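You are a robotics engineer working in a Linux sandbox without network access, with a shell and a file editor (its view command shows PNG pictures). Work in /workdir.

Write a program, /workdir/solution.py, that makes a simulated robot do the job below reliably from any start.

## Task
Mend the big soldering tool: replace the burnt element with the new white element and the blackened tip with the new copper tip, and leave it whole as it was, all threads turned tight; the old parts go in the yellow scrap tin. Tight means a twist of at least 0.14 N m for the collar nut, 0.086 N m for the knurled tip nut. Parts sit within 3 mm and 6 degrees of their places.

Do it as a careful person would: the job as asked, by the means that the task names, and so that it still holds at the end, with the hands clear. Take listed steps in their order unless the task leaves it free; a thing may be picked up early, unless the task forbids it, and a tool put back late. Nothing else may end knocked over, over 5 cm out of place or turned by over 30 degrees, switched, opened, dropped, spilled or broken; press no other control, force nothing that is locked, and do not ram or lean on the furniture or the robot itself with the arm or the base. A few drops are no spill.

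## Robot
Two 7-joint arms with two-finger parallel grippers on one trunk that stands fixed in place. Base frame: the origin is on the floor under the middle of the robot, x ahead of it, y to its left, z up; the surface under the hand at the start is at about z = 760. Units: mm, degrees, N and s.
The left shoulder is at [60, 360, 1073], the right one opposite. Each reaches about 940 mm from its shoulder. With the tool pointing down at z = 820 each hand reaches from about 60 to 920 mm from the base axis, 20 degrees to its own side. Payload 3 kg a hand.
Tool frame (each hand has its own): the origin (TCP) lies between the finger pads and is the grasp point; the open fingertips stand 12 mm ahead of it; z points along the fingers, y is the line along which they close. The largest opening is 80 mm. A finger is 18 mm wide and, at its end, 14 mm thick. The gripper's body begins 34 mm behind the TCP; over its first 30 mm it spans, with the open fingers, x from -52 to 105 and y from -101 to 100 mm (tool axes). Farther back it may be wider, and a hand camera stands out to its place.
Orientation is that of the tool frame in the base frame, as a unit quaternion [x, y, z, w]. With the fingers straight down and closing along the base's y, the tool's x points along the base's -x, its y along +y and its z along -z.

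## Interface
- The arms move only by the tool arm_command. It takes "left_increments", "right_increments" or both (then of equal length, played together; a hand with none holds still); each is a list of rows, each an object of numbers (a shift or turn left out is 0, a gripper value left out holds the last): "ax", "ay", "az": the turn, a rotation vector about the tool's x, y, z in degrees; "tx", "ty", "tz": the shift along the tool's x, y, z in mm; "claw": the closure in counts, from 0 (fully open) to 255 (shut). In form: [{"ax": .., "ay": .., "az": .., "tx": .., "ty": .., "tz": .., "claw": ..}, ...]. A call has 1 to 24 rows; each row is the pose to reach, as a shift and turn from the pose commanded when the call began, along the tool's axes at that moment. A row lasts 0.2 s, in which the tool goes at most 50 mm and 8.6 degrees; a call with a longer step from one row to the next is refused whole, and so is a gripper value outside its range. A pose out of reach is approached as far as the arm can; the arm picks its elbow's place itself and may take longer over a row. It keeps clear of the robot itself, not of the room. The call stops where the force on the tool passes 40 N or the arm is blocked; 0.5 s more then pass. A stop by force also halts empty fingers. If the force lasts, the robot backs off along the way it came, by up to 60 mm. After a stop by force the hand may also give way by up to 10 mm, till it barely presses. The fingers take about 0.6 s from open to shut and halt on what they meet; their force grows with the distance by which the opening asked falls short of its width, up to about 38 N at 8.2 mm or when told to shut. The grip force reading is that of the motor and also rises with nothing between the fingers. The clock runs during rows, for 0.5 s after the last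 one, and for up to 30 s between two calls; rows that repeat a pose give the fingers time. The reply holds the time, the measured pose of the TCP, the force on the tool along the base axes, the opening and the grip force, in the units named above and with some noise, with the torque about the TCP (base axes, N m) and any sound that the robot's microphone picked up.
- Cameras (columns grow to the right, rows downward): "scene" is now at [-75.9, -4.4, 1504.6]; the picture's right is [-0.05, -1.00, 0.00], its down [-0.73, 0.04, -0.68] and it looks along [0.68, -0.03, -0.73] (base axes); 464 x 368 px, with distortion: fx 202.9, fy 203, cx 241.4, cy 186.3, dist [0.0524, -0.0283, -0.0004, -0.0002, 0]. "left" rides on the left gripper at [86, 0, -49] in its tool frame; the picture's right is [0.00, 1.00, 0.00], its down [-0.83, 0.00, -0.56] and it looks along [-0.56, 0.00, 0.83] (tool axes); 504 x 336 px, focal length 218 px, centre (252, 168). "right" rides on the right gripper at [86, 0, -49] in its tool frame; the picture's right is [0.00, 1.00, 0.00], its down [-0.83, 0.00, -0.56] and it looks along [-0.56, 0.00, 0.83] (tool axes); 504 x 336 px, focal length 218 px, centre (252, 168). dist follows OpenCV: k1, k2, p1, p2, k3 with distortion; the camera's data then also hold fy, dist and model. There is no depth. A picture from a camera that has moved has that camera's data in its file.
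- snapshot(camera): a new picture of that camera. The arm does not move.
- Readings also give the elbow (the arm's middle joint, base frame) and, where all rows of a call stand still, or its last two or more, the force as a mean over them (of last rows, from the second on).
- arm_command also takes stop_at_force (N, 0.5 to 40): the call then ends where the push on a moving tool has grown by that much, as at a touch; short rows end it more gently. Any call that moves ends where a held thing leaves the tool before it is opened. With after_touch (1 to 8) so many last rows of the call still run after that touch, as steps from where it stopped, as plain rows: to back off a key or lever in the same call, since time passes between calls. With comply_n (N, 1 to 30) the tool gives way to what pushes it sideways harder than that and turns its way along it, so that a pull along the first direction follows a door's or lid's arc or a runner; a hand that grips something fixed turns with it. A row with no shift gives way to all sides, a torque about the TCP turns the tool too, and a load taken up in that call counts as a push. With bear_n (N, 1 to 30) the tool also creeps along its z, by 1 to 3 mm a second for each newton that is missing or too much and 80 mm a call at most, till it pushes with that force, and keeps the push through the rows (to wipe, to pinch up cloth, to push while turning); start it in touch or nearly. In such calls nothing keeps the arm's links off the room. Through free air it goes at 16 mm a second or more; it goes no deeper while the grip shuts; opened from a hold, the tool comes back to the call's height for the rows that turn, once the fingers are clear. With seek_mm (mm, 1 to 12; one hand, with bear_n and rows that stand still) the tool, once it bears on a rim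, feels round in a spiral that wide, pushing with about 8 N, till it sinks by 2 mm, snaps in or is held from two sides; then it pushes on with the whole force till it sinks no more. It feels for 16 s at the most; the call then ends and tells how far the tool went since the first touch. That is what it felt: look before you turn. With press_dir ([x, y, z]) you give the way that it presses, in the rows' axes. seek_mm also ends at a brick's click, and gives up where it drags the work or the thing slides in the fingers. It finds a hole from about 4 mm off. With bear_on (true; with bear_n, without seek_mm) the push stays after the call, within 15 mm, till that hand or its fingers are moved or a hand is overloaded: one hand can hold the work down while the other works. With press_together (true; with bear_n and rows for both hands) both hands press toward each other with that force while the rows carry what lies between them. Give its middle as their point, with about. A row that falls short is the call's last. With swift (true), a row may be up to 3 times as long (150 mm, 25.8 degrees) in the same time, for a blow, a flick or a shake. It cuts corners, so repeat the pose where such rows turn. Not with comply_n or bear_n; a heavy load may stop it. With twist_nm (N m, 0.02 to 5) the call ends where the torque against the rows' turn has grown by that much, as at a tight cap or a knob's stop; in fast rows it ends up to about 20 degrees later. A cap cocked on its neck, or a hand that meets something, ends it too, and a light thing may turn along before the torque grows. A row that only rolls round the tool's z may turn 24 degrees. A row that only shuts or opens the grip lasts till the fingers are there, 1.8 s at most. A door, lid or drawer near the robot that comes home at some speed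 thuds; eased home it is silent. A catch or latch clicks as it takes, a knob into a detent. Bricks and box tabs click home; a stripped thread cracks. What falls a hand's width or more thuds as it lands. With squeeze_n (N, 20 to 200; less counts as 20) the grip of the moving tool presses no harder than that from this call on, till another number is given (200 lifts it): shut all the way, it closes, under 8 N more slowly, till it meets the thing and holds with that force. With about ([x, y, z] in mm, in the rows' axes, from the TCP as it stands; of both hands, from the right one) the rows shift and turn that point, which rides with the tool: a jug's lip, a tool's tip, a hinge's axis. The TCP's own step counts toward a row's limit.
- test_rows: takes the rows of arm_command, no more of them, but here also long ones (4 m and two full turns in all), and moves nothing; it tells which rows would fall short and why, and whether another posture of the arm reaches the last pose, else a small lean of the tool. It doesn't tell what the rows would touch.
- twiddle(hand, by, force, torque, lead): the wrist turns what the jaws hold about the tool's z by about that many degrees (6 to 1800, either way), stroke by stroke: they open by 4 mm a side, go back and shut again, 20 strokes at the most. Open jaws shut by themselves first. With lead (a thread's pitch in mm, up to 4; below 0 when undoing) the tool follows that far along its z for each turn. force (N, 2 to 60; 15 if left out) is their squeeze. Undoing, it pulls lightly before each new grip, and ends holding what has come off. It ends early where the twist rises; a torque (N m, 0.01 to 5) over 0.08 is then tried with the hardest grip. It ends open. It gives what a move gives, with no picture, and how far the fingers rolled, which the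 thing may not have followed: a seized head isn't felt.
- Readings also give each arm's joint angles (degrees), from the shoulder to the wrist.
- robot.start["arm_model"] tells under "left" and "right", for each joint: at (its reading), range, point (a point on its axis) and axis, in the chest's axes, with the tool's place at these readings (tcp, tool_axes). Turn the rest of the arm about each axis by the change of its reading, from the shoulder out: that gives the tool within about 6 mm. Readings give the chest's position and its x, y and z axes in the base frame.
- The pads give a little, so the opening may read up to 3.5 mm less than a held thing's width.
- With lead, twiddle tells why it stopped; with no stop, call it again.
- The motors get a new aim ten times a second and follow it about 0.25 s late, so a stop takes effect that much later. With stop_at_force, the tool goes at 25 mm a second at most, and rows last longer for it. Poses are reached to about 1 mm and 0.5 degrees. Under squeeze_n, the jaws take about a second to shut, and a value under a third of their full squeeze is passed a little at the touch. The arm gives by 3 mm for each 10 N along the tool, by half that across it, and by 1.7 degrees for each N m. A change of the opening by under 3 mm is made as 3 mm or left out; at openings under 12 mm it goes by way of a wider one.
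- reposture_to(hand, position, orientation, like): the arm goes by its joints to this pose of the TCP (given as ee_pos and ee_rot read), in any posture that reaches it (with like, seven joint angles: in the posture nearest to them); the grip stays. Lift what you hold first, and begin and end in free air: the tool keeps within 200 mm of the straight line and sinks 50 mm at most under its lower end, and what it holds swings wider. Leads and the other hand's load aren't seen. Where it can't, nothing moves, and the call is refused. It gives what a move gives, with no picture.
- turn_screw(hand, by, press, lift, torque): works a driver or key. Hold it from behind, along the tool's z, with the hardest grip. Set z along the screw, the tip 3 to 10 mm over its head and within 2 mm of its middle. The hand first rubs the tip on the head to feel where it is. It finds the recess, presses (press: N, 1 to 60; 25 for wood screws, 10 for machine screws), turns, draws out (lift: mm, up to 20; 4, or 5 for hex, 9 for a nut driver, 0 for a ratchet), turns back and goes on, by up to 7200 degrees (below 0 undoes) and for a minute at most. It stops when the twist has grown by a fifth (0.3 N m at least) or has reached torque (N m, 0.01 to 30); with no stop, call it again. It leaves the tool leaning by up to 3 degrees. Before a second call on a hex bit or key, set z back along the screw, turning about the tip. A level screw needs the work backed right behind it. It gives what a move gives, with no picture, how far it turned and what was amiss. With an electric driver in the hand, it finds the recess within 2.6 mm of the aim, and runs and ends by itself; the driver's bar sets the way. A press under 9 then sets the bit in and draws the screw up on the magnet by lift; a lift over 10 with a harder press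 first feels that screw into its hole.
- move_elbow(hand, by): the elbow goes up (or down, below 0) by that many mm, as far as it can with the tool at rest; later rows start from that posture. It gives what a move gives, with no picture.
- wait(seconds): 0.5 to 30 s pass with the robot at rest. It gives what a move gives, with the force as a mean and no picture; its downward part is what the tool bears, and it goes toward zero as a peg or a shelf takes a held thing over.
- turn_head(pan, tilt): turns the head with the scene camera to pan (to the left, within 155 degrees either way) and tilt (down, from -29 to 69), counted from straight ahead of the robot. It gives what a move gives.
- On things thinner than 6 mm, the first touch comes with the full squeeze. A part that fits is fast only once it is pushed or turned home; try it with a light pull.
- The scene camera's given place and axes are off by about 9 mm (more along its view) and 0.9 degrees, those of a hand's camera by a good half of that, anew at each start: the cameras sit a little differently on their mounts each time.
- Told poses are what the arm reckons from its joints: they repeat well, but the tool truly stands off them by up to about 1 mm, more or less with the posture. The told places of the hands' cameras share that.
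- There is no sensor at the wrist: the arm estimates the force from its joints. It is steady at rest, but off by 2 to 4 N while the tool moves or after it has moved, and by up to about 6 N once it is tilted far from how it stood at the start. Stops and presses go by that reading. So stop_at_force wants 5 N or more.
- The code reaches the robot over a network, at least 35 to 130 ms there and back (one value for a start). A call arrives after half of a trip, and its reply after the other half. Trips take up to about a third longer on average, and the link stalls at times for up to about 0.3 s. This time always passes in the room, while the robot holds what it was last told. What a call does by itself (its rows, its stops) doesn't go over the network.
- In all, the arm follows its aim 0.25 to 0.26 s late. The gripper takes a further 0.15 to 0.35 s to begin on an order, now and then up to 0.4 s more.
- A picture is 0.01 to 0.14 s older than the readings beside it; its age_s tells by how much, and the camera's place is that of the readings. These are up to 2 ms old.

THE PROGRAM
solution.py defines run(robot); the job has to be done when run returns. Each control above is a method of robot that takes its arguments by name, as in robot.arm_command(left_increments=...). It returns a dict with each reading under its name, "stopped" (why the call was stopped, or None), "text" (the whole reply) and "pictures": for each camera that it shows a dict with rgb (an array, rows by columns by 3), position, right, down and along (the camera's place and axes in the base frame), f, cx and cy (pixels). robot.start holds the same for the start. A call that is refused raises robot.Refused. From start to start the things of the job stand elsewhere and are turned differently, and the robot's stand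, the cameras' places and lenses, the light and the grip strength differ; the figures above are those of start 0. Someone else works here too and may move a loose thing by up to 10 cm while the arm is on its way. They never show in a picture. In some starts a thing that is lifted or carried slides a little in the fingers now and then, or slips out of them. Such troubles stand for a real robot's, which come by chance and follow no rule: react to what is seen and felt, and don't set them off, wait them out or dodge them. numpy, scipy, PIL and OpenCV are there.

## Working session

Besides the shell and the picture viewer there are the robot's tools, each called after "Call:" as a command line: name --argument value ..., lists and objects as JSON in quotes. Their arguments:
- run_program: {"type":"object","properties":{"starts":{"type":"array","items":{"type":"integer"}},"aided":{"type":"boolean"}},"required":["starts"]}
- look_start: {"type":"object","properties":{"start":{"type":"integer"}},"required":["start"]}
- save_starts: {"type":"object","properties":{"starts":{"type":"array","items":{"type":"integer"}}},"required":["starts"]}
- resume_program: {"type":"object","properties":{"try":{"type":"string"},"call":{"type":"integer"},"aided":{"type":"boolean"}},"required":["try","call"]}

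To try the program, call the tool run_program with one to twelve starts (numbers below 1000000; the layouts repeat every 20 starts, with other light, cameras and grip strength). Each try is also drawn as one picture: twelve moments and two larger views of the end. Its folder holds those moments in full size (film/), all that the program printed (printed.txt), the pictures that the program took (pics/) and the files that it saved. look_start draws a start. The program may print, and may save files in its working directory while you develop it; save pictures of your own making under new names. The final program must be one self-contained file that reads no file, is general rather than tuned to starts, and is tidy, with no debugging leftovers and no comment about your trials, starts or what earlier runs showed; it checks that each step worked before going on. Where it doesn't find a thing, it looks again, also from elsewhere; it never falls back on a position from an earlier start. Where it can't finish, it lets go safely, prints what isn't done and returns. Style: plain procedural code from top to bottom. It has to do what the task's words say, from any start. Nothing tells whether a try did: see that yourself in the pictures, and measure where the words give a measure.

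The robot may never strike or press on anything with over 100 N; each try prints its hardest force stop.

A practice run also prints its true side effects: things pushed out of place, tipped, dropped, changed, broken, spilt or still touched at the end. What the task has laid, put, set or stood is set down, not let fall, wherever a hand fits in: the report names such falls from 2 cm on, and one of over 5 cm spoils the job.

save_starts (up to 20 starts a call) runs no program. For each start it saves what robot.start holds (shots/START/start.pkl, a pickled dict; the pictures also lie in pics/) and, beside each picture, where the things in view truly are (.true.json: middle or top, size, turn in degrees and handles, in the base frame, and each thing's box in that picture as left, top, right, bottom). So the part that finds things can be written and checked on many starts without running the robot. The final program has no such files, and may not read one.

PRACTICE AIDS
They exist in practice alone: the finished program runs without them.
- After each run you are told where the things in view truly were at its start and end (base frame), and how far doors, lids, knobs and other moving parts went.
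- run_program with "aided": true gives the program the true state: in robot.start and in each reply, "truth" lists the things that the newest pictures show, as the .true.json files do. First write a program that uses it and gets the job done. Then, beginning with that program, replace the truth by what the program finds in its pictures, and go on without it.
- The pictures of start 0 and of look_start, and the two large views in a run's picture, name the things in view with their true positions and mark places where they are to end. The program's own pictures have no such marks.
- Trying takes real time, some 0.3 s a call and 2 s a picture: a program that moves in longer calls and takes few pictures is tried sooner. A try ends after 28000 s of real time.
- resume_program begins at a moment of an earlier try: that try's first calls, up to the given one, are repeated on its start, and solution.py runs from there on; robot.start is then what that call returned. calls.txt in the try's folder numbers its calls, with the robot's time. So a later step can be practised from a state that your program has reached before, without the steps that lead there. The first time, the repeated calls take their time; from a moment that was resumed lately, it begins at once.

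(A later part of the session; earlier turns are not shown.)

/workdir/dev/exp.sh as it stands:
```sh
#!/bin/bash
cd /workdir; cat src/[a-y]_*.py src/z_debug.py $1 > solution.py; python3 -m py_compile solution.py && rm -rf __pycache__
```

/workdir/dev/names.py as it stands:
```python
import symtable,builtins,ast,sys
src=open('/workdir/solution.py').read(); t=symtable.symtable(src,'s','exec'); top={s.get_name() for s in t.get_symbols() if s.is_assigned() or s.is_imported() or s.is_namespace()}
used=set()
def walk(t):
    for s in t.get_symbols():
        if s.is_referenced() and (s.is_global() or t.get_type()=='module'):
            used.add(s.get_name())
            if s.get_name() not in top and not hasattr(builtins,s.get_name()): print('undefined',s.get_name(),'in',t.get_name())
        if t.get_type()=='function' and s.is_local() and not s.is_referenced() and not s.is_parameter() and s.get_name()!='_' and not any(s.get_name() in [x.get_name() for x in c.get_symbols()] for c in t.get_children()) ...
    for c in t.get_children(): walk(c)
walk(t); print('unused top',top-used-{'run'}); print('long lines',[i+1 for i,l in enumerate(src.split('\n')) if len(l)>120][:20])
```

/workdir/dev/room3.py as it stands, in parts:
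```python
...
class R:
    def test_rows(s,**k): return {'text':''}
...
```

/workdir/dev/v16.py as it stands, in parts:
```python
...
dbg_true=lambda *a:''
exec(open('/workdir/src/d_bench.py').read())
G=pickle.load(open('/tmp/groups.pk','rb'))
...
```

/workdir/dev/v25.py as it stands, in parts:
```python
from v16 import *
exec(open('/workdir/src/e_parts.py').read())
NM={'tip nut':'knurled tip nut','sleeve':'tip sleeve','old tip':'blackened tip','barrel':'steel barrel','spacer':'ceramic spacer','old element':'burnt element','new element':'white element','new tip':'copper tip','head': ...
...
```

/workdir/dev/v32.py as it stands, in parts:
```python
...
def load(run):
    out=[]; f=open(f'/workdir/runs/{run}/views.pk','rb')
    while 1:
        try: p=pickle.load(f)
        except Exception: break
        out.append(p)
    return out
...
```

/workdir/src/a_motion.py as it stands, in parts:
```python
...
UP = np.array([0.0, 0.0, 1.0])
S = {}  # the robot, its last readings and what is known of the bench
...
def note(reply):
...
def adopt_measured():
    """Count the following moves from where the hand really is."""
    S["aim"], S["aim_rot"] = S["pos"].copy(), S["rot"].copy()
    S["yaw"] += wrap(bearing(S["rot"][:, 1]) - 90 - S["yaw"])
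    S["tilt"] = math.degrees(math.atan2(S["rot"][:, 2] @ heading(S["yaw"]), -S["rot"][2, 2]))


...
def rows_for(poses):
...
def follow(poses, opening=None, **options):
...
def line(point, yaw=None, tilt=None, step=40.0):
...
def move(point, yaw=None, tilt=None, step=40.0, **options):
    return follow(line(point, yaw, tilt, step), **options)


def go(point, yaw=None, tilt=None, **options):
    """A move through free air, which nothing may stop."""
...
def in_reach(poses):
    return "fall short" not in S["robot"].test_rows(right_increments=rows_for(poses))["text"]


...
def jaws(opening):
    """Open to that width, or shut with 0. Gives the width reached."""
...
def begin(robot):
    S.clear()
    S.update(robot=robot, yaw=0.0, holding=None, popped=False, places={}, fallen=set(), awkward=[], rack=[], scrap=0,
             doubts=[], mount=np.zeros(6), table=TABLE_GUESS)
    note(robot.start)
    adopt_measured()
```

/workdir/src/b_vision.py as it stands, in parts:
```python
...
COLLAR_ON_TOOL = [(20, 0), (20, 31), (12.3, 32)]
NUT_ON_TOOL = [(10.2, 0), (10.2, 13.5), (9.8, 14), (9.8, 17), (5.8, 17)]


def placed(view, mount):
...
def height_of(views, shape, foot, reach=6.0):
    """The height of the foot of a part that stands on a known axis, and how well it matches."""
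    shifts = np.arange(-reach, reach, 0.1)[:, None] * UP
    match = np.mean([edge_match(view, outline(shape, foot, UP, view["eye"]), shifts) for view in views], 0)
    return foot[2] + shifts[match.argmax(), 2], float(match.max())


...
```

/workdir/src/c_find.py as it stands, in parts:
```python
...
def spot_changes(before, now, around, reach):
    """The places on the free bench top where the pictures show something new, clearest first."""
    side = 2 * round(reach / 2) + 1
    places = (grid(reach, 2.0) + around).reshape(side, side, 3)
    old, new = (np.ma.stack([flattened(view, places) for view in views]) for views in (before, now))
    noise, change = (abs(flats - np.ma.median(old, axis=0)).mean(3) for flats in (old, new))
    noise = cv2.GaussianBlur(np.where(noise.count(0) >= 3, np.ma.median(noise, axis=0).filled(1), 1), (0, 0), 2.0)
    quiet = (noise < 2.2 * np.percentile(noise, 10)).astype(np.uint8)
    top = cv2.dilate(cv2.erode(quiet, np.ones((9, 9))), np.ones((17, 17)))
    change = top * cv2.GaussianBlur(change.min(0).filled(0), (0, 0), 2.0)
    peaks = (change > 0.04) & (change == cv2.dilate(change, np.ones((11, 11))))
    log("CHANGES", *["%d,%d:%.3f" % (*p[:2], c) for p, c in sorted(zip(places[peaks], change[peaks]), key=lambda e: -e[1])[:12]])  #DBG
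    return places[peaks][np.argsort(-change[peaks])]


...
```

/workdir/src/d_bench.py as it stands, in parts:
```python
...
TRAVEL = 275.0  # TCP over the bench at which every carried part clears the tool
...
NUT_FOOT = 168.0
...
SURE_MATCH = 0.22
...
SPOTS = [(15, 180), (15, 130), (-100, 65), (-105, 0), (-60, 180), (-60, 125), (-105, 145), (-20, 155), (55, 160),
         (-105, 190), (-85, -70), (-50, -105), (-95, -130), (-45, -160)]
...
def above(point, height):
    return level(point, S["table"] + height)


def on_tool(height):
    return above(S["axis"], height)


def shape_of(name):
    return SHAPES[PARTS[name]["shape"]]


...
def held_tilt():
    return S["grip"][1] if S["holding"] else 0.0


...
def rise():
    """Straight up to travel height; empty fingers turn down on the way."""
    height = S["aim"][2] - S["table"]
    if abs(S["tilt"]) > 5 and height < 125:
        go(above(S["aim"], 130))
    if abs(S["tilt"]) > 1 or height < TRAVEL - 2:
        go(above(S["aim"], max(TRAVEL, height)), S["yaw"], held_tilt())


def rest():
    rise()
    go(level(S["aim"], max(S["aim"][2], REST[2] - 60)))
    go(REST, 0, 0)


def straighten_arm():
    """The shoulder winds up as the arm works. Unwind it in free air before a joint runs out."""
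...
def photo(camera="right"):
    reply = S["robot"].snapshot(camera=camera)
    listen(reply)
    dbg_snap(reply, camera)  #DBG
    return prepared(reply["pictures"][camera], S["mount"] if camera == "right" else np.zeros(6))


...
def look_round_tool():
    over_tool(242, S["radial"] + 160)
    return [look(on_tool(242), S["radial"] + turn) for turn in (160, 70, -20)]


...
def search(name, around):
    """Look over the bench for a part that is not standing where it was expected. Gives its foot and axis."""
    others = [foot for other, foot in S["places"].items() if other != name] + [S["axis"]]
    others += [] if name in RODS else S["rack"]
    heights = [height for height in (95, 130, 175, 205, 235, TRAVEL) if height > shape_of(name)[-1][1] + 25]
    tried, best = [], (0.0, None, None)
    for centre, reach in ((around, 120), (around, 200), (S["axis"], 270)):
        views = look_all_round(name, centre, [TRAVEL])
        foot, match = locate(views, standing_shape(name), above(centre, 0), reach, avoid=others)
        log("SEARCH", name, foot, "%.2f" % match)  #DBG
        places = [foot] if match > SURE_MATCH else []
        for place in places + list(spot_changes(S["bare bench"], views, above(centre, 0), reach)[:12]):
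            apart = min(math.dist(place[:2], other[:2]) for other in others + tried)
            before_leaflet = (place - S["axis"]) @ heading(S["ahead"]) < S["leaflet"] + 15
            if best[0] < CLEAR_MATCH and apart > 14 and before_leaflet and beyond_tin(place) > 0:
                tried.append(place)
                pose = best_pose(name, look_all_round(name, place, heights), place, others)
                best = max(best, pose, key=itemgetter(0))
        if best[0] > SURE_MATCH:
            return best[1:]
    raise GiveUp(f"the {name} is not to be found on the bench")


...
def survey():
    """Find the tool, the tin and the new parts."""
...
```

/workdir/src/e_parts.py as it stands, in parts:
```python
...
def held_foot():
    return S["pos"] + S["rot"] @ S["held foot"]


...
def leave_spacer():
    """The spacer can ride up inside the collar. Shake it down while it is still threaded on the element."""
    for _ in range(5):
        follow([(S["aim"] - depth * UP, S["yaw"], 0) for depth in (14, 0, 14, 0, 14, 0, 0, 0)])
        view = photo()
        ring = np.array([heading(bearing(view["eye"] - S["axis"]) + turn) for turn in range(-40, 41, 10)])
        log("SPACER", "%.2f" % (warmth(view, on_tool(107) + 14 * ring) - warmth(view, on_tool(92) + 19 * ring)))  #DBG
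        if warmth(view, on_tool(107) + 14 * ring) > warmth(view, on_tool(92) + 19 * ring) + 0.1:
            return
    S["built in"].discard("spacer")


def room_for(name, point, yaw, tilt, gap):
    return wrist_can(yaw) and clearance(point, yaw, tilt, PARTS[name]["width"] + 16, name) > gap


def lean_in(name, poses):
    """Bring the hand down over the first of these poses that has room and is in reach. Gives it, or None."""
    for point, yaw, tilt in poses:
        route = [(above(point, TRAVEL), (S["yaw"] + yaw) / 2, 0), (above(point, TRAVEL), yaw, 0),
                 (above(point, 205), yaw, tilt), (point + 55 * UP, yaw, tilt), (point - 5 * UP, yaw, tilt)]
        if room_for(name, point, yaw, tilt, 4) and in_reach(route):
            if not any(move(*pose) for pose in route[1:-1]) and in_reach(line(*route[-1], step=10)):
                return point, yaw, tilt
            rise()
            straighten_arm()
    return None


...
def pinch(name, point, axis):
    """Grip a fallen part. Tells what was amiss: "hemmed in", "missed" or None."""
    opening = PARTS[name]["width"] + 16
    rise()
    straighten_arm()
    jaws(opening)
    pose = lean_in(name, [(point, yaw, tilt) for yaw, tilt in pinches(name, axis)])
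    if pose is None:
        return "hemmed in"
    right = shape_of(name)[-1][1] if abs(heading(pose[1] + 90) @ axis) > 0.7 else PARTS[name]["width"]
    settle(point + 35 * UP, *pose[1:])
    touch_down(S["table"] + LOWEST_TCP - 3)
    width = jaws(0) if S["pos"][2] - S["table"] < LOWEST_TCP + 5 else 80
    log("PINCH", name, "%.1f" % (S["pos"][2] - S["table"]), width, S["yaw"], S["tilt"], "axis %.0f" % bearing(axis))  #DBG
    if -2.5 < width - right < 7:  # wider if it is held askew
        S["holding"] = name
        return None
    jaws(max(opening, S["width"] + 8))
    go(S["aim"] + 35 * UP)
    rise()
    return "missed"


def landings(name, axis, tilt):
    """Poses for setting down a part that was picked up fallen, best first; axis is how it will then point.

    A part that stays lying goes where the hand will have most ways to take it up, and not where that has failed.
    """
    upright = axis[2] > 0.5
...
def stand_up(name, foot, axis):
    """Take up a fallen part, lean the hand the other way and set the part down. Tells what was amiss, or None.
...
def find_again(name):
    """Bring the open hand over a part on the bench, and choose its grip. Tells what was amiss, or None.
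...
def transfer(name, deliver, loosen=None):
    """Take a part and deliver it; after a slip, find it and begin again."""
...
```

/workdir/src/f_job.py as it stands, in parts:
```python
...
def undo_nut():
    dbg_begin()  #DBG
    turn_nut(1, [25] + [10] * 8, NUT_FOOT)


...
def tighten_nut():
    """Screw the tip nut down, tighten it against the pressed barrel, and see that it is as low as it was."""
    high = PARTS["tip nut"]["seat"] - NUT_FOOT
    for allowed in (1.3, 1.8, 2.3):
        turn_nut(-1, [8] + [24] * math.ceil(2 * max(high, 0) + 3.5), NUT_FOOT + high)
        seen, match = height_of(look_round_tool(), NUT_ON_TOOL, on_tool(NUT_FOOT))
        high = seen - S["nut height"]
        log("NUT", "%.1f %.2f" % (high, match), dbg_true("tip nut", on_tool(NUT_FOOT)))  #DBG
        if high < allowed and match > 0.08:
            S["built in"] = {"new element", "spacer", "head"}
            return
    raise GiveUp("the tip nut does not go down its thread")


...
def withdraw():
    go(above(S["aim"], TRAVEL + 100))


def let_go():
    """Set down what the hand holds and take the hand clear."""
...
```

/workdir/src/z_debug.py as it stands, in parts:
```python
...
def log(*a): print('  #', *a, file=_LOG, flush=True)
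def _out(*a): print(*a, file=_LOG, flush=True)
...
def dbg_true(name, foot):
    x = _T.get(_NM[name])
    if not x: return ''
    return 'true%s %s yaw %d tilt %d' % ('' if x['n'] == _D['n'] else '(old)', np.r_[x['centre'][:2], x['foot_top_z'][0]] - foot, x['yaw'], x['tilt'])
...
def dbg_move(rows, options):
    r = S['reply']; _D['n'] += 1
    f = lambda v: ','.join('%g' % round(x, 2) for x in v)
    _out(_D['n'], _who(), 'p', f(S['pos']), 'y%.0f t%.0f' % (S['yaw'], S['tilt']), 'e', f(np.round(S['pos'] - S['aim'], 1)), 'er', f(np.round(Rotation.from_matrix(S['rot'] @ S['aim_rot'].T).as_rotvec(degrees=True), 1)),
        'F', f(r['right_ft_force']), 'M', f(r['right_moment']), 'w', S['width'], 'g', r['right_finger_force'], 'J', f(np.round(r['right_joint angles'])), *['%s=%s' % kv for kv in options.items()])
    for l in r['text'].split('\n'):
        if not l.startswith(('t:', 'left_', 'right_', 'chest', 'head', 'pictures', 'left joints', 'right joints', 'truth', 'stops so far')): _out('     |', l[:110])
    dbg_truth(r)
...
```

```bash
cd /workdir; python3 - <<'EOF'
import re
def sub(f,a,b):
    s=open(f).read(); assert s.count(a)==1,(f,a,s.count(a)); open(f,'w').write(s.replace(a,b))
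e='src/e_parts.py'; d='src/d_bench.py'; j='src/f_job.py'
sub(e,"""    for _ in range(5):
        follow([(S["aim"] - depth""","""    for _ in range(25):
        follow([(S["aim"] - depth""")
sub(e,"""    for point, yaw, tilt in poses:
        route = [(above(point, TRAVEL), (S["yaw"] + yaw) / 2, 0), (above(point, TRAVEL), yaw, 0),
                 (above(point, 205), yaw, tilt), (point + 55 * UP, yaw, tilt), (point - 5 * UP, yaw, tilt)]
        if room_for(name, point, yaw, tilt, 4) and in_reach(route):
            if not any(move(*pose) for pose in route[1:-1]) and in_reach(line(*route[-1], step=10)):
                return point, yaw, tilt
            rise()
            straighten_arm()
    return None
""","""    for point, yaw, tilt in (pose for pose in poses if room_for(name, *pose, 4)):
        if abs(yaw - S["yaw"]) > 140:  # a row cannot tell which way round so long a turn goes
            go(S["aim"], S["radial"] + 45, 0)
        route = [(above(point, TRAVEL), yaw, 0), (above(point, 205), yaw, tilt), (point + 55 * UP, yaw, tilt),
                 (point - 5 * UP, yaw, tilt)]
        if in_reach(route):
            if not any(move(*pose) for pose in route[:-1]) and in_reach(line(*route[-1], step=10)):
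                return point, yaw, tilt
            rise()
            straighten_arm()
    return None
""")
sub(e,"""        return "missed"
    S["holding"] = name
    S["held foot"] = S["rot"].T""","""        return "missed"
    if name == "sleeve" and S["width"] > S.setdefault("sleeve width", S["width"]) + 0.9 and name in S["places"]:
        log("FLANGE", S["width"], S["sleeve width"], dbg_true(name, foot))  #DBG
        jaws(opening)  # the fingers are on its flange: it stands on its head
        S["fallen"].add(name)
        return stand_up(name, foot + shape_of(name)[-1][1] * UP, -UP) or "stood up"
    S["holding"] = name
    S["held foot"] = S["rot"].T""")
sub(d,"""        places = [foot] if match > SURE_MATCH else []
        for place in places + list(spot_changes(S["bare bench"], views, above(centre, 0), reach)[:12]):""",
"""        places = [foot, around] if match > SURE_MATCH else [around]
        for place in places + list(spot_changes(S["bare bench"], views, above(centre, 0), reach)[:14]):""")
sub('src/c_find.py',"(change > 0.04)","(change > 0.032)")
sub(d,"""    if abs(S["tilt"]) > 1 or height < TRAVEL - 2:
        go(above(S["aim"], max(TRAVEL, height)), S["yaw"], held_tilt())
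""","""    if abs(S["tilt"]) > 1 or height < TRAVEL - 2:
        pose = above(S["aim"], max(TRAVEL, height)), S["yaw"], held_tilt()
        why = move(*pose)
        if why == "out of reach":  # near the shoulder the elbow can have swung round
            note(S["robot"].move_elbow(hand="right", by=300))
            dbg_move([], {"elbow": 1})  #DBG
            adopt_measured()
        if why:
            go(*pose)
""")
sub(j,"""        seen, match = height_of(look_round_tool(), NUT_ON_TOOL, on_tool(NUT_FOOT))
""","""        views = look_round_tool()
        seen, match = height_of(views, NUT_ON_TOOL, on_tool(NUT_FOOT))
""")
sub(j,"""            S["built in"] = {"new element", "spacer", "head"}
""","""            if height_of(views, SLEEVE_OVER_NUT, on_tool(NUT_FOOT), 3)[1] < 0.08:
                S["doubts"].append("the sleeve is not to be seen in the tip nut")
            S["built in"] = {"new element", "spacer", "head"}
""")
sub('src/b_vision.py',"""(9.8, 17), (5.8, 17)]
""","""(9.8, 17), (5.8, 17)]
SLEEVE_OVER_NUT = [(5.6, 17), (5.6, 30)]
""")
EOF
grep -n "def rise" -A16 src/d_bench.py; python3 dev/names.py | tail -5
```

```text
136:def rise():
137-    """Straight up to travel height; empty fingers turn down on the way."""
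138-    height = S["aim"][2] - S["table"]
139-    if abs(S["tilt"]) > 5 and height < 125:
140-        go(above(S["aim"], 130))
141-    if abs(S["tilt"]) > 1 or height < TRAVEL - 2:
142-        pose = above(S["aim"], max(TRAVEL, height)), S["yaw"], held_tilt()
143-        why = move(*pose)
144-        if why == "out of reach":  # near the shoulder the elbow can have swung round
145-            note(S["robot"].move_elbow(hand="right", by=300))
146-            dbg_move([], {"elbow": 1})  #DBG
147-            adopt_measured()
148-        if why:
149-            go(*pose)
150-
151-
152-def rest():
unused local opening in free_yaw
unused local aside in calibrate_over
unused local k in run
unused top {'_time'}
long lines [510, 816, 866, 978, 1035, 1411, 1457, 1564, 1573, 1580, 1584, 1588, 1595, 1596, 1598, 1603]
```

```bash
cd /workdir; python3 - <<'EOF'
def sub(f,a,b):
    s=open(f).read(); assert s.count(a)==1,(f,a,s.count(a)); open(f,'w').write(s.replace(a,b))
sub('src/d_bench.py',"""        why = move(*pose)
        if why == "out of reach":  # near the shoulder the elbow can have swung round
""","""        if not in_reach(line(*pose)):  # near the shoulder the elbow can have swung round
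""")
sub('src/d_bench.py',"""        if why:
            go(*pose)
""","""        go(*pose)
""")
EOF
tail -22 runs/055_start280/calls.txt | tr '\n' ';'; echo; grep -E "^[0-9]+ " runs/055_start280/log.txt | tail -16 | cut -c1-60
cat > dev/exp9.py <<'EOF'

def run(robot):
    begin(robot)
    S['table'] = 760.; S['radial'] = 28.
    log('AT', S['pos'], S['yaw'], S['tilt'], S['reply']['right_joint angles'], S['reply']['right_elbow'])
    pose = above(S['aim'], TRAVEL), S['yaw'], 0
    log('REACH', robot.test_rows(right_increments=rows_for(line(*pose)))['text'][:300])
    log('REACH tilted', robot.test_rows(right_increments=rows_for(line(pose[0], S['yaw'], S['tilt'])))['text'][:300])
    rise()
    log('AT', S['pos'], S['yaw'], S['tilt'], S['reply']['right_joint angles'], S['reply']['right_elbow'])
    straighten_arm()
    log('AT', S['pos'], S['yaw'], S['tilt'], S['reply']['right_joint angles'], S['reply']['right_elbow'])
    go(np.array([509, -260, 1035.]), 203, 0)
    for route in ([(S['aim'], 96, 0), (S['aim'], -11, 0)], [(S['aim'], 96, 0), (S['aim'], 30, 0)]):
        log('TURN', robot.test_rows(right_increments=rows_for(route))['text'][:300])
EOF
dev/exp.sh dev/exp9.py
```

```text
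872 1540.8 s arm_command;873 1541.0 s test_rows;874 1542.1 s arm_command;875 1542.9 s arm_command;876 1547.5 s arm_command;877 1550.5 s arm_command;878 1551.7 s arm_command;879 1552.9 s arm_command;880 1555.2 s arm_command;881 1557.3 s arm_command;882 1558.7 s arm_command;883 1559.6 s arm_command;884 1564.2 s arm_command;885 1568.8 s arm_command;886 1573.4 s arm_command;887 1578.0 s arm_command;888 1582.6 s arm_command;889 1587.2 s arm_command;890 1591.0 s arm_command;891 1592.0 s arm_command;892 1595.2 s arm_command;893 1596.7 s arm_command;
844 touch_down<pinch<stand_up p 355.3,-223.7,774.5 y-8 t20 e
845 jaws<pinch<stand_up p 355.4,-223.7,774.5 y-8 t20 e -0,0.
846 stand_up<_lay<transfer p 355.1,-224.1,814.1 y-8 t20 e -0
847 rise<stand_up<_lay p 354.6,-224.4,889.7 y-8 t20 e -0.8,-
848 rise<stand_up<_lay p 355.2,-223.8,942.5 y-8 t0 e -0.2,-0
849 rise<let_go<run p 355.6,-224.2,943.4 y-8 t0 e 0.4,-0.4,-
850 let_go<run p 355.4,-224.2,919.1 y-8 t13 e -0.2,0,0.6 er 
851 let_go<run p 355,-224.6,893.9 y-8 t13 e -0.6,-0.4,0.4 er
852 let_go<run p 355,-224,869.2 y-8 t13 e -0.6,0.2,0.6 er 0,
853 let_go<run p 355.6,-224.4,843.5 y-8 t13 e 0,-0.2,-0.1 er
854 let_go<run p 355.3,-224.2,818.8 y-8 t13 e -0.3,0,0.1 er 
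855 let_go<run p 355.3,-224,794.6 y-8 t13 e -0.3,0.2,0.9 er 
856 let_go<run p 354.5,-224.3,775.3 y-8 t13 e -1.1,-0.1,1.5 
857 jaws<release<let_go p 354.5,-224.4,773.9 y-8 t13 e -1.1,
858 rise<let_go<run p 354.7,-223.7,890 y-8 t13 e -0.9,0.5,0.
859 rise<let_go<run p 354.9,-224,1035.6 y-8 t0 e -0.7,0.2,0.
```

Call:
resume_program --try "055_start280" --call 881 --aided true

```text
start 280: the program crashed; ended at 1560 s after 5 calls; force stops 0; side effects: bi nut is still touched; picture: runs/057_start280/film.png
truly, at the start (base frame, mm): steel barrel middle [566.0, -141.0, 907.0], turned -135.0 degrees; vented heat shield middle [566.0, -141.0, 894.0], turned -135.0 degrees; copper tip middle [686.0, -64.0, 790.0], turned 45.0 degrees; tip sleeve middle [566.0, -141.0, 949.0], turned -135.0 degrees; white element middle [658.0, -92.0, 793.0], turned 45.0 degrees; collar nut middle [566.0, -141.0, 867.0], turned -135.0 degrees; knurled tip nut middle [566.0, -141.0, 936.0], turned -135.0 degrees; blackened tip middle [566.0, -141.0, 951.0], turned -135.0 degrees; scrap top [534.0, -53.0, 764.0], turned 58.0 degrees; dispenser cold tap lever middle [902.0, -89.0, 1021.0], turned to -0.0 degrees (shut 0.0, open 25.0); soldering tool leaflet middle [691.0, -305.0, 888.0], turned -135.0 degrees; dispenser hot tap lever middle [980.0, -11.0, 1021.0], turned to -0.0 degrees (shut 0.0, open 25.0)
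truly, at the end (base frame, mm): steel barrel middle [565.0, -142.0, 907.0], turned -122.0 degrees; vented heat shield middle [566.0, -141.0, 894.0], turned -113.0 degrees; copper tip middle [565.0, -142.0, 951.0], turned 45.0 degrees; tip sleeve middle [566.0, -142.0, 949.0], turned -179.0 degrees; white element middle [565.0, -142.0, 883.0], turned -21.0 degrees; collar nut middle [566.0, -141.0, 874.0], turned 131.0 degrees; knurled tip nut middle [355.0, -226.0, 936.0], turned 82.0 degrees; burnt element middle [533.0, -36.0, 770.0], turned 124.0 degrees; blackened tip middle [551.0, -47.0, 769.0], turned 175.0 degrees; scrap top [534.0, -53.0, 764.0], turned 58.0 degrees; yellow scrap tin middle [534.0, -53.0, 771.0], turned 58.0 degrees; soldering tool leaflet middle [691.0, -305.0, 888.0], turned -135.0 degrees
truly, parts that move: dispenser cold tap lever turns from 0 (shut) to 25 (open) degrees: -0 at the start, -0 to -0 on the way, -0 at the end; dispenser hot tap lever turns from 0 (shut) to 25 (open) degrees: -0 at the start, -0 to -0 on the way, -0 at the end
Traceback (most recent call last):
  File "solution.py", line 1632, in run
    rise()
    ~~~~^^
  File "solution.py", line 678, in rise
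    go(*pose)
    ~~^^^^^^^
  File "solution.py", line 146, in go
    raise GiveUp(f"a move was stopped: {why}")
<run_path>.GiveUp: a move was stopped: out of reach
```

```bash
cd /workdir; cut -c1-330 runs/057_start280/log.txt | sed 's/ e [-0-9.,]* er [-0-9.,]*//; s/ M [-0-9.,]*//' | grep -v "^      T"
```

```text
  # AT [ 354.5 -224.3  890. ] -7.676251078441936 20.09060222050888 [-96.0, 0.7, 143.2, 155.5, 127.1, -21.1, -76.0] [116.0, -303.1, 1389.9]
  # REACH right hand would fall short: row 2, 3, 4 (row 2: joint 6 at its end (1 is at the shoulder); short by 21.0 mm and 3.0 degrees; another posture of the arm reaches the last pose)
  # REACH tilted right hand would fall short: row 3, 4 (row 3: joint 3, 6 at its end (1 is at the shoulder); short by 36.0 mm and 0.0 degrees; another posture of the arm reaches the last pose)
1 rise<run p 354.6,-224.4,890 y-8 t20 F -1.3,1.3,-0.1 w 20.4 g 26.1 J -96,1,143,156,127,-21,-76 elbow=1
     | right hand out of reach, approached as far as the arm can: row 1
2 rise<run p 355.4,-224.6,941.2 y-8 t0 F -0.4,1.5,0.4 w 20.4 g 26.0 J -100,6,137,145,155,-33,-116
     | right hand out of reach, approached as far as the arm can: row 2 (row 2: joint 6 at its end (1 is at the shoul
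```

```bash
cd /workdir; python3 - <<'EOF'
def sub(f,a,b):
    s=open(f).read(); assert s.count(a)==1,(f,a,s.count(a)); open(f,'w').write(s.replace(a,b))
sub('src/d_bench.py',"""        pose = above(S["aim"], max(TRAVEL, height)), S["yaw"], held_tilt()
        if not in_reach(line(*pose)):  # near the shoulder the elbow can have swung round
            note(S["robot"].move_elbow(hand="right", by=300))
            dbg_move([], {"elbow": 1})  #DBG
            adopt_measured()
        go(*pose)
""","""        go(above(S["aim"], max(TRAVEL, height)), S["yaw"], held_tilt())
""")
sub('src/e_parts.py',"""            if not any(move(*pose) for pose in route[:-1]) and in_reach(line(*route[-1], step=10)):
""","""            if not any(move(*pose) or folded() for pose in route[:-1]) and in_reach(line(*route[-1], step=10)):
""")
sub('src/e_parts.py',"""def lean_in(name, poses):
""","""def folded():
    \"\"\"An arm that is folded right up swings into a posture from which it cannot lift the hand again.\"\"\"
    return S["reply"]["right_joint angles"][3] > 170


def lean_in(name, poses):
""")
EOF
for f in runs/05[0-5]*/log.txt; do awk -v f=$f '/lean_in/{ for(i=1;i<=NF;i++) if($i=="J"){split($(i+1),a,","); if(a[4]>m)m=a[4]} } /# (PINCH|STOOD)/{printf "%d ", m; m=0}' $f; done | tr ' ' '\n' | sort -n | uniq -c | tail -12 | awk '{printf "%s:%s ", $2, $1}'
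cat > dev/exp9.py <<'EOF'

def run(robot):
    begin(robot)
    log('AT', S['pos'], S['yaw'], S['tilt'], S['reply']['right_joint angles'])
    for a in ((100, 200), (100, -160), (-100, -200), (-100, 160), (120, 240), (120, -120), (-120, -240), (-120, 120), (-140,-280), (-140, 80)):
        log('TURN', a, robot.test_rows(right_increments=[{'az': x} for x in a])['text'][:200])
EOF
dev/exp.sh dev/exp9.py; python3 -c "
import pickle;print([j['range'] for j in pickle.load(open('shots/0/start.pkl','rb'))['arm_model']['right']['joints']])" 2>&1 | tail -1
```

```text
163:3 164:6 165:5 166:6 167:6 168:5 169:5 170:5 171:2 172:7 173:6 174:14 KeyError: 'joints'
```

Call:
resume_program --try "055_start262" --call 262 --aided true

```text
start 262: the program ran to its end; ended at 433 s after 10 calls; force stops 0; side effects: bi barrel is still touched; picture: runs/058_start262/film.png
truly, at the start (base frame, mm): steel barrel middle [450.0, -50.0, 907.0], turned -90.0 degrees; vented heat shield middle [450.0, -50.0, 894.0], turned -90.0 degrees; copper tip middle [480.0, 90.0, 790.0], turned 90.0 degrees; tip sleeve middle [450.0, -50.0, 949.0], turned -90.0 degrees; white element middle [480.0, 50.0, 793.0], turned 90.0 degrees; collar nut middle [450.0, -50.0, 867.0], turned -90.0 degrees; knurled tip nut middle [450.0, -50.0, 936.0], turned -90.0 degrees; blackened tip middle [450.0, -50.0, 951.0], turned -90.0 degrees; scrap top [409.0, 143.0, 764.0], turned -96.0 degrees; dispenser cold tap lever middle [651.0, 225.0, 1021.0], turned to -0.0 degrees (shut 0.0, open 25.0); dispenser hot tap lever middle [651.0, 335.0, 1021.0], turned to -0.0 degrees (shut 0.0, open 25.0); soldering tool leaflet middle [654.0, -77.0, 888.0], turned -90.0 degrees; white water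 dispenser middle [768.0, 280.0, 1056.0], turned 90.0 degrees; yellow scrap tin middle [409.0, 143.0, 771.0], turned -96.0 degrees
truly, at the end (base frame, mm): steel barrel middle [449.0, -51.0, 945.0], turned -72.0 degrees; vented heat shield middle [449.0, -51.0, 932.0], turned -64.0 degrees; copper tip middle [480.0, 90.0, 790.0], turned 90.0 degrees; tip sleeve middle [463.0, -180.0, 769.0], turned -61.0 degrees; white element middle [480.0, 50.0, 793.0], turned 90.0 degrees; collar nut middle [449.0, -50.0, 904.0], turned 174.0 degrees; knurled tip nut middle [465.0, -231.0, 768.0], turned 90.0 degrees; blackened tip middle [403.0, 158.0, 769.0], turned 148.0 degrees; scrap top [409.0, 143.0, 764.0], turned -96.0 degrees; soldering tool leaflet middle [654.0, -77.0, 888.0], turned -90.0 degrees; yellow scrap tin middle [409.0, 143.0, 771.0], turned -96.0 degrees; dispenser hot tap lever middle [651.0, 335.0, 1021.0], turned to -0.0 degrees (shut 0.0, open 25.0); dispenser cold tap lever middle [651.0, 225.0, 1021.0], turned to -0.0 degrees (shut 0.0, open 25.0); white water dispenser middle [768.0, 280.0, 1056.0], turned 90.0 degrees
truly, parts that move: dispenser cold tap lever turns from 0 (shut) to 25 (open) degrees: -0 at the start, -0 to -0 on the way, -0 at the end; dispenser hot tap lever turns from 0 (shut) to 25 (open) degrees: -0 at the start, -0 to -0 on the way, -0 at the end
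```

```bash
cd /workdir; cut -c1-230 runs/058_start262/log.txt
```

```text
  # AT [449.  -50.9 970.6] 34.80348940361196 -0.1844680909109707 [14.4, -0.7, 24.0, 135.4, 0.7, 45.4, 3.1]
  # TURN (100, 200) right hand would fall short: row 2 (row 2: joint 2, 7 at its end (1 is at the shoulder); short by 2.0 mm and 35.0 degrees; another posture of the arm reaches the last pose)
  # TURN (100, -160) every row is in reach
  # TURN (-100, -200) every row is in reach
  # TURN (-100, 160) every row is in reach
  # TURN (120, 240) right hand would fall short: row 2 (row 2: joint 2, 7 at its end (1 is at the shoulder); short by 2.0 mm and 75.0 degrees; another posture of the arm reaches the last pose)
  # TURN (120, -120) every row is in reach
  # TURN (-120, -240) every row is in reach
  # TURN (-120, 120) every row is in reach
  # TURN (-140, -280) right hand would fall short: row 2 (row 2: joint 2, 7 at its end (1 is at the shoulder); short by 2.0 mm and 17.0 degrees; another posture of the arm reaches the last pose)
  # TURN (-140, 80) every row is in reach
```

```bash
cd /workdir; python3 - <<'EOF'
import re,glob
n=0
for f in sorted(glob.glob('runs/0[45]*/log.txt')):
    L=open(f).read().split('\n'); mv=[]
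    for i,l in enumerate(L):
        m=re.match(r'\d+ (\S+) p (\S+) y(\S+) t(\S+) .* J (\S+)',l)
        if m and 'genexpr><lean_in' in m[1]: mv.append((m[2],m[3],m[4],m[5]))
        if re.match(r'  # (PINCH|STOOD)',l) and mv:
            n+=1
            J=[list(map(float,x[3].split(','))) for x in mv[-2:]]
            bad=any('out of reach' in x for x in L[i:i+10])
            if max(j[3] for j in J)>168 or bad: print(f[5:17],l[4:9],mv[-1][0],mv[-1][1:3],[(j[0],j[2],j[3]) for j in J],'BAD' if bad else '')
            mv=[]
print(n)
EOF
```

```text
050_start202 PINCH 435.4,-230,831.4 ('30', '32') [(38.0, -15.0, 172.0), (-75.0, 107.0, 156.0)] 
051_start221 PINCH 382.2,-206.2,831 ('180', '-48') [(25.0, -3.0, 171.0), (35.0, -4.0, 165.0)] 
051_start228 PINCH 345.6,-149,831.1 ('0', '32') [(-1.0, 65.0, 174.0), (-66.0, 125.0, 173.0)] 
051_start228 STOOD 349.8,-252.5,831 ('132', '-48') [(68.0, -26.0, 169.0), (68.0, -29.0, 165.0)] 
051_start228 PINCH 353.7,-252.5,830.8 ('135', '-30') [(-14.0, 64.0, 173.0), (-50.0, 111.0, 171.0)] 
051_start228 STOOD 351.1,-213.9,832 ('-32', '32') [(-18.0, 82.0, 170.0), (-27.0, 113.0, 166.0)] 
051_start228 PINCH 363.1,-327.4,831.5 ('45', '20') [(-38.0, 47.0, 174.0), (-65.0, 91.0, 171.0)] 
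051_start228 PINCH 363.3,-327.5,830.4 ('45', '20') [(-38.0, 48.0, 174.0), (-65.0, 91.0, 171.0)] 
051_start228 PINCH 365.3,-329.2,830.9 ('45', '20') [(-34.0, 43.0, 174.0), (-67.0, 89.0, 170.0)] 
051_start228 PINCH 357.3,-330.1,831.2 ('33', '0') [(-9.0, 18.0, 170.0), (-21.0, 31.0, 173.0)] 
051_start228 PINCH 466.2,-327.2,831.1 ('0', '32') [(-5.0, 10.0, 172.0), (-84.0, 110.0, 153.0)] 
051_start228 PINCH 404.9,-379.6,831.3 ('148', '-30') [(13.0, -22.0, 174.0), (12.0, -19.0, 160.0)] 
051_start231 PINCH 411.8,-314.7,832.1 ('0', '32') [(24.0, -33.0, 173.0), (90.0, -100.0, 162.0)] 
051_start231 STOOD 408.7,-312.5,831.3 ('-39', '32') [(-31.0, 67.0, 173.0), (-85.0, 122.0, 171.0)] 
052_start240 PINCH 450.6,-277.3,829.2 ('0', '32') [(-7.0, 14.0, 171.0), (-74.0, 111.0, 154.0)] 
052_start242 STOOD 328.5,-217.2,831.7 ('126', '-48') [(0.0, 58.0, 169.0), (-41.0, 100.0, 167.0)] 
052_start243 PINCH 430.6,-215.6,829.3 ('-12', '32') [(-14.0, 43.0, 170.0), (-80.0, 112.0, 167.0)] 
052_start248 PINCH 346.5,-154.3,831.7 ('0', '20') [(12.0, 35.0, 172.0), (-60.0, 104.0, 172.0)] 
052_start248 STOOD 333.7,-299.5,833.1 ('113', '-48') [(9.0, 32.0, 172.0), (4.0, 30.0, 166.0)] 
052_start248 PINCH 342.3,-294.7,831.2 ('116', '-48') [(-20.0, 79.0, 172.0), (-43.0, 113.0, 170.0)] 
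052_start251 STOOD 337.7,-200.5,833.7 ('136', '-48') [(14.0, 40.0, 169.0), (2.0, 46.0, 162.0)] 
052_start251 PINCH 334.2,-203.7,830.9 ('135', '-48') [(2.0, 56.0, 171.0), (-40.0, 100.0, 168.0)] 
055_start280 PINCH 388.5,-183.1,830.2 ('150', '-48') [(-19.0, 74.0, 170.0), (-48.0, 111.0, 167.0)] 
055_start280 PINCH 449.2,-277.2,831.5 ('0', '32') [(-6.0, 21.0, 173.0), (-72.0, 109.0, 155.0)] 
055_start280 PINCH 356.8,-223.4,830.6 ('-8', '20') [(-13.0, 59.0, 173.0), (-85.0, 131.0, 174.0)] BAD
055_start281 STOOD 367.7,-159.8,830.5 ('178', '-48') [(26.0, 10.0, 170.0), (28.0, 13.0, 162.0)] 
055_start281 PINCH 367.5,-159.8,829 ('-4', '32') [(-4.0, 60.0, 174.0), (-67.0, 121.0, 171.0)] 
055_start281 PINCH 379.1,-208.6,829 ('180', '-48') [(29.0, -7.0, 172.0), (39.0, -8.0, 165.0)] 
055_start281 PINCH 292.6,-136.1,830.3 ('62', '20') [(6.0, 49.0, 174.0), (-32.0, 94.0, 166.0)] 
055_start281 STOOD 319.1,-151.7,829.8 ('154', '-48') [(5.0, 63.0, 174.0), (-31.0, 104.0, 170.0)] 
055_start288 PINCH 342.6,-148.3,831.6 ('0', '32') [(-1.0, 67.0, 174.0), (-65.0, 126.0, 173.0)] 
055_start288 STOOD 350.2,-224.6,831.6 ('149', '-48') [(44.0, -2.0, 174.0), (40.0, 0.0, 166.0)] 
055_start288 PINCH 354.8,-226,831.9 ('162', '0') [(42.0, -21.0, 166.0), (50.0, -27.0, 169.0)] 
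229
```

```bash
cd /workdir; python3 - <<'EOF'
def sub(f,a,b):
    s=open(f).read(); assert s.count(a)==1,(f,a,s.count(a)); open(f,'w').write(s.replace(a,b))
sub('src/e_parts.py',"""move(*pose) or folded() for""","""move(*pose) for""")
sub('src/e_parts.py',"""def folded():
    \"\"\"An arm that is folded right up swings into a posture from which it cannot lift the hand again.\"\"\"
    return S["reply"]["right_joint angles"][3] > 170


""","")
EOF
cat > dev/droptest3.py <<'EOF'

# ---- practice experiment: topple the rings on purpose, then take them up and park them again
import traceback as _tb
_rng = np.random.default_rng(int(_time.time() * 1000) % 100000)
_SP0 = list(SPOTS)
def _lay(name, flip):
    if find_again(name): return
    r0, place = S['radial'], S['places'][name]
    SPOTS[:] = [(a, b) for a, b in zip(_rng.uniform(-120, 70, 60), _rng.uniform(70, 205, 60))]
    global landings
    _l0 = landings
    def landings(*a):
        p = _l0(*a); return [p[i] for i in _rng.permutation(len(p))]
    try:
        log('TESTLAY', name, stand_up(name, place + shape_of(name)[-1][1] * UP, -UP))
        if flip:
            f, a = search(name, S['places'][name])
            if abs(a[2]) < 0.5: log('TESTFLIP', name, stand_up(name, f + a * shape_of(name)[-1][1], -a))
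    except Dropped:
        log('REAL DROP in _lay'); S['places'][name] = above(held_foot(), 0); S['fallen'].add(name); jaws(40); rise()
    finally: landings = _l0; S['awkward'].clear(); SPOTS[:] = _SP0; S['radial'] = r0
    S['fallen'].add(name)
def run(robot):
    begin(robot)
    survey(); undo_nut(); transfer('tip nut', park, undo_nut_further); transfer('sleeve', park)
    for name, flip in (('sleeve', 1), ('tip nut', 0), ('sleeve', 0), ('tip nut', 1)):
        log('TEST', name, flip)
        try:
            _lay(name, flip); transfer(name, park); photo(); log('RESULT', name, dbg_true(name, S['places'][name]))
        except Exception:
            _out(_tb.format_exc()); log('RESULT', name, 'FAILED'); let_go(); return
    transfer('sleeve', build_in); transfer('tip nut', build_in); tighten_nut(); log('RESULT end', S['doubts']); withdraw()
EOF
dev/exp.sh dev/droptest3.py; python3 dev/names.py | grep -v "unused local"; rm -rf old/src_059; cp -r src old/src_059
```

```text
unused top set()
long lines [511, 817, 867, 981, 1038, 1422, 1468, 1575, 1584, 1591, 1595, 1599, 1606, 1607, 1609, 1614, 1650]
```

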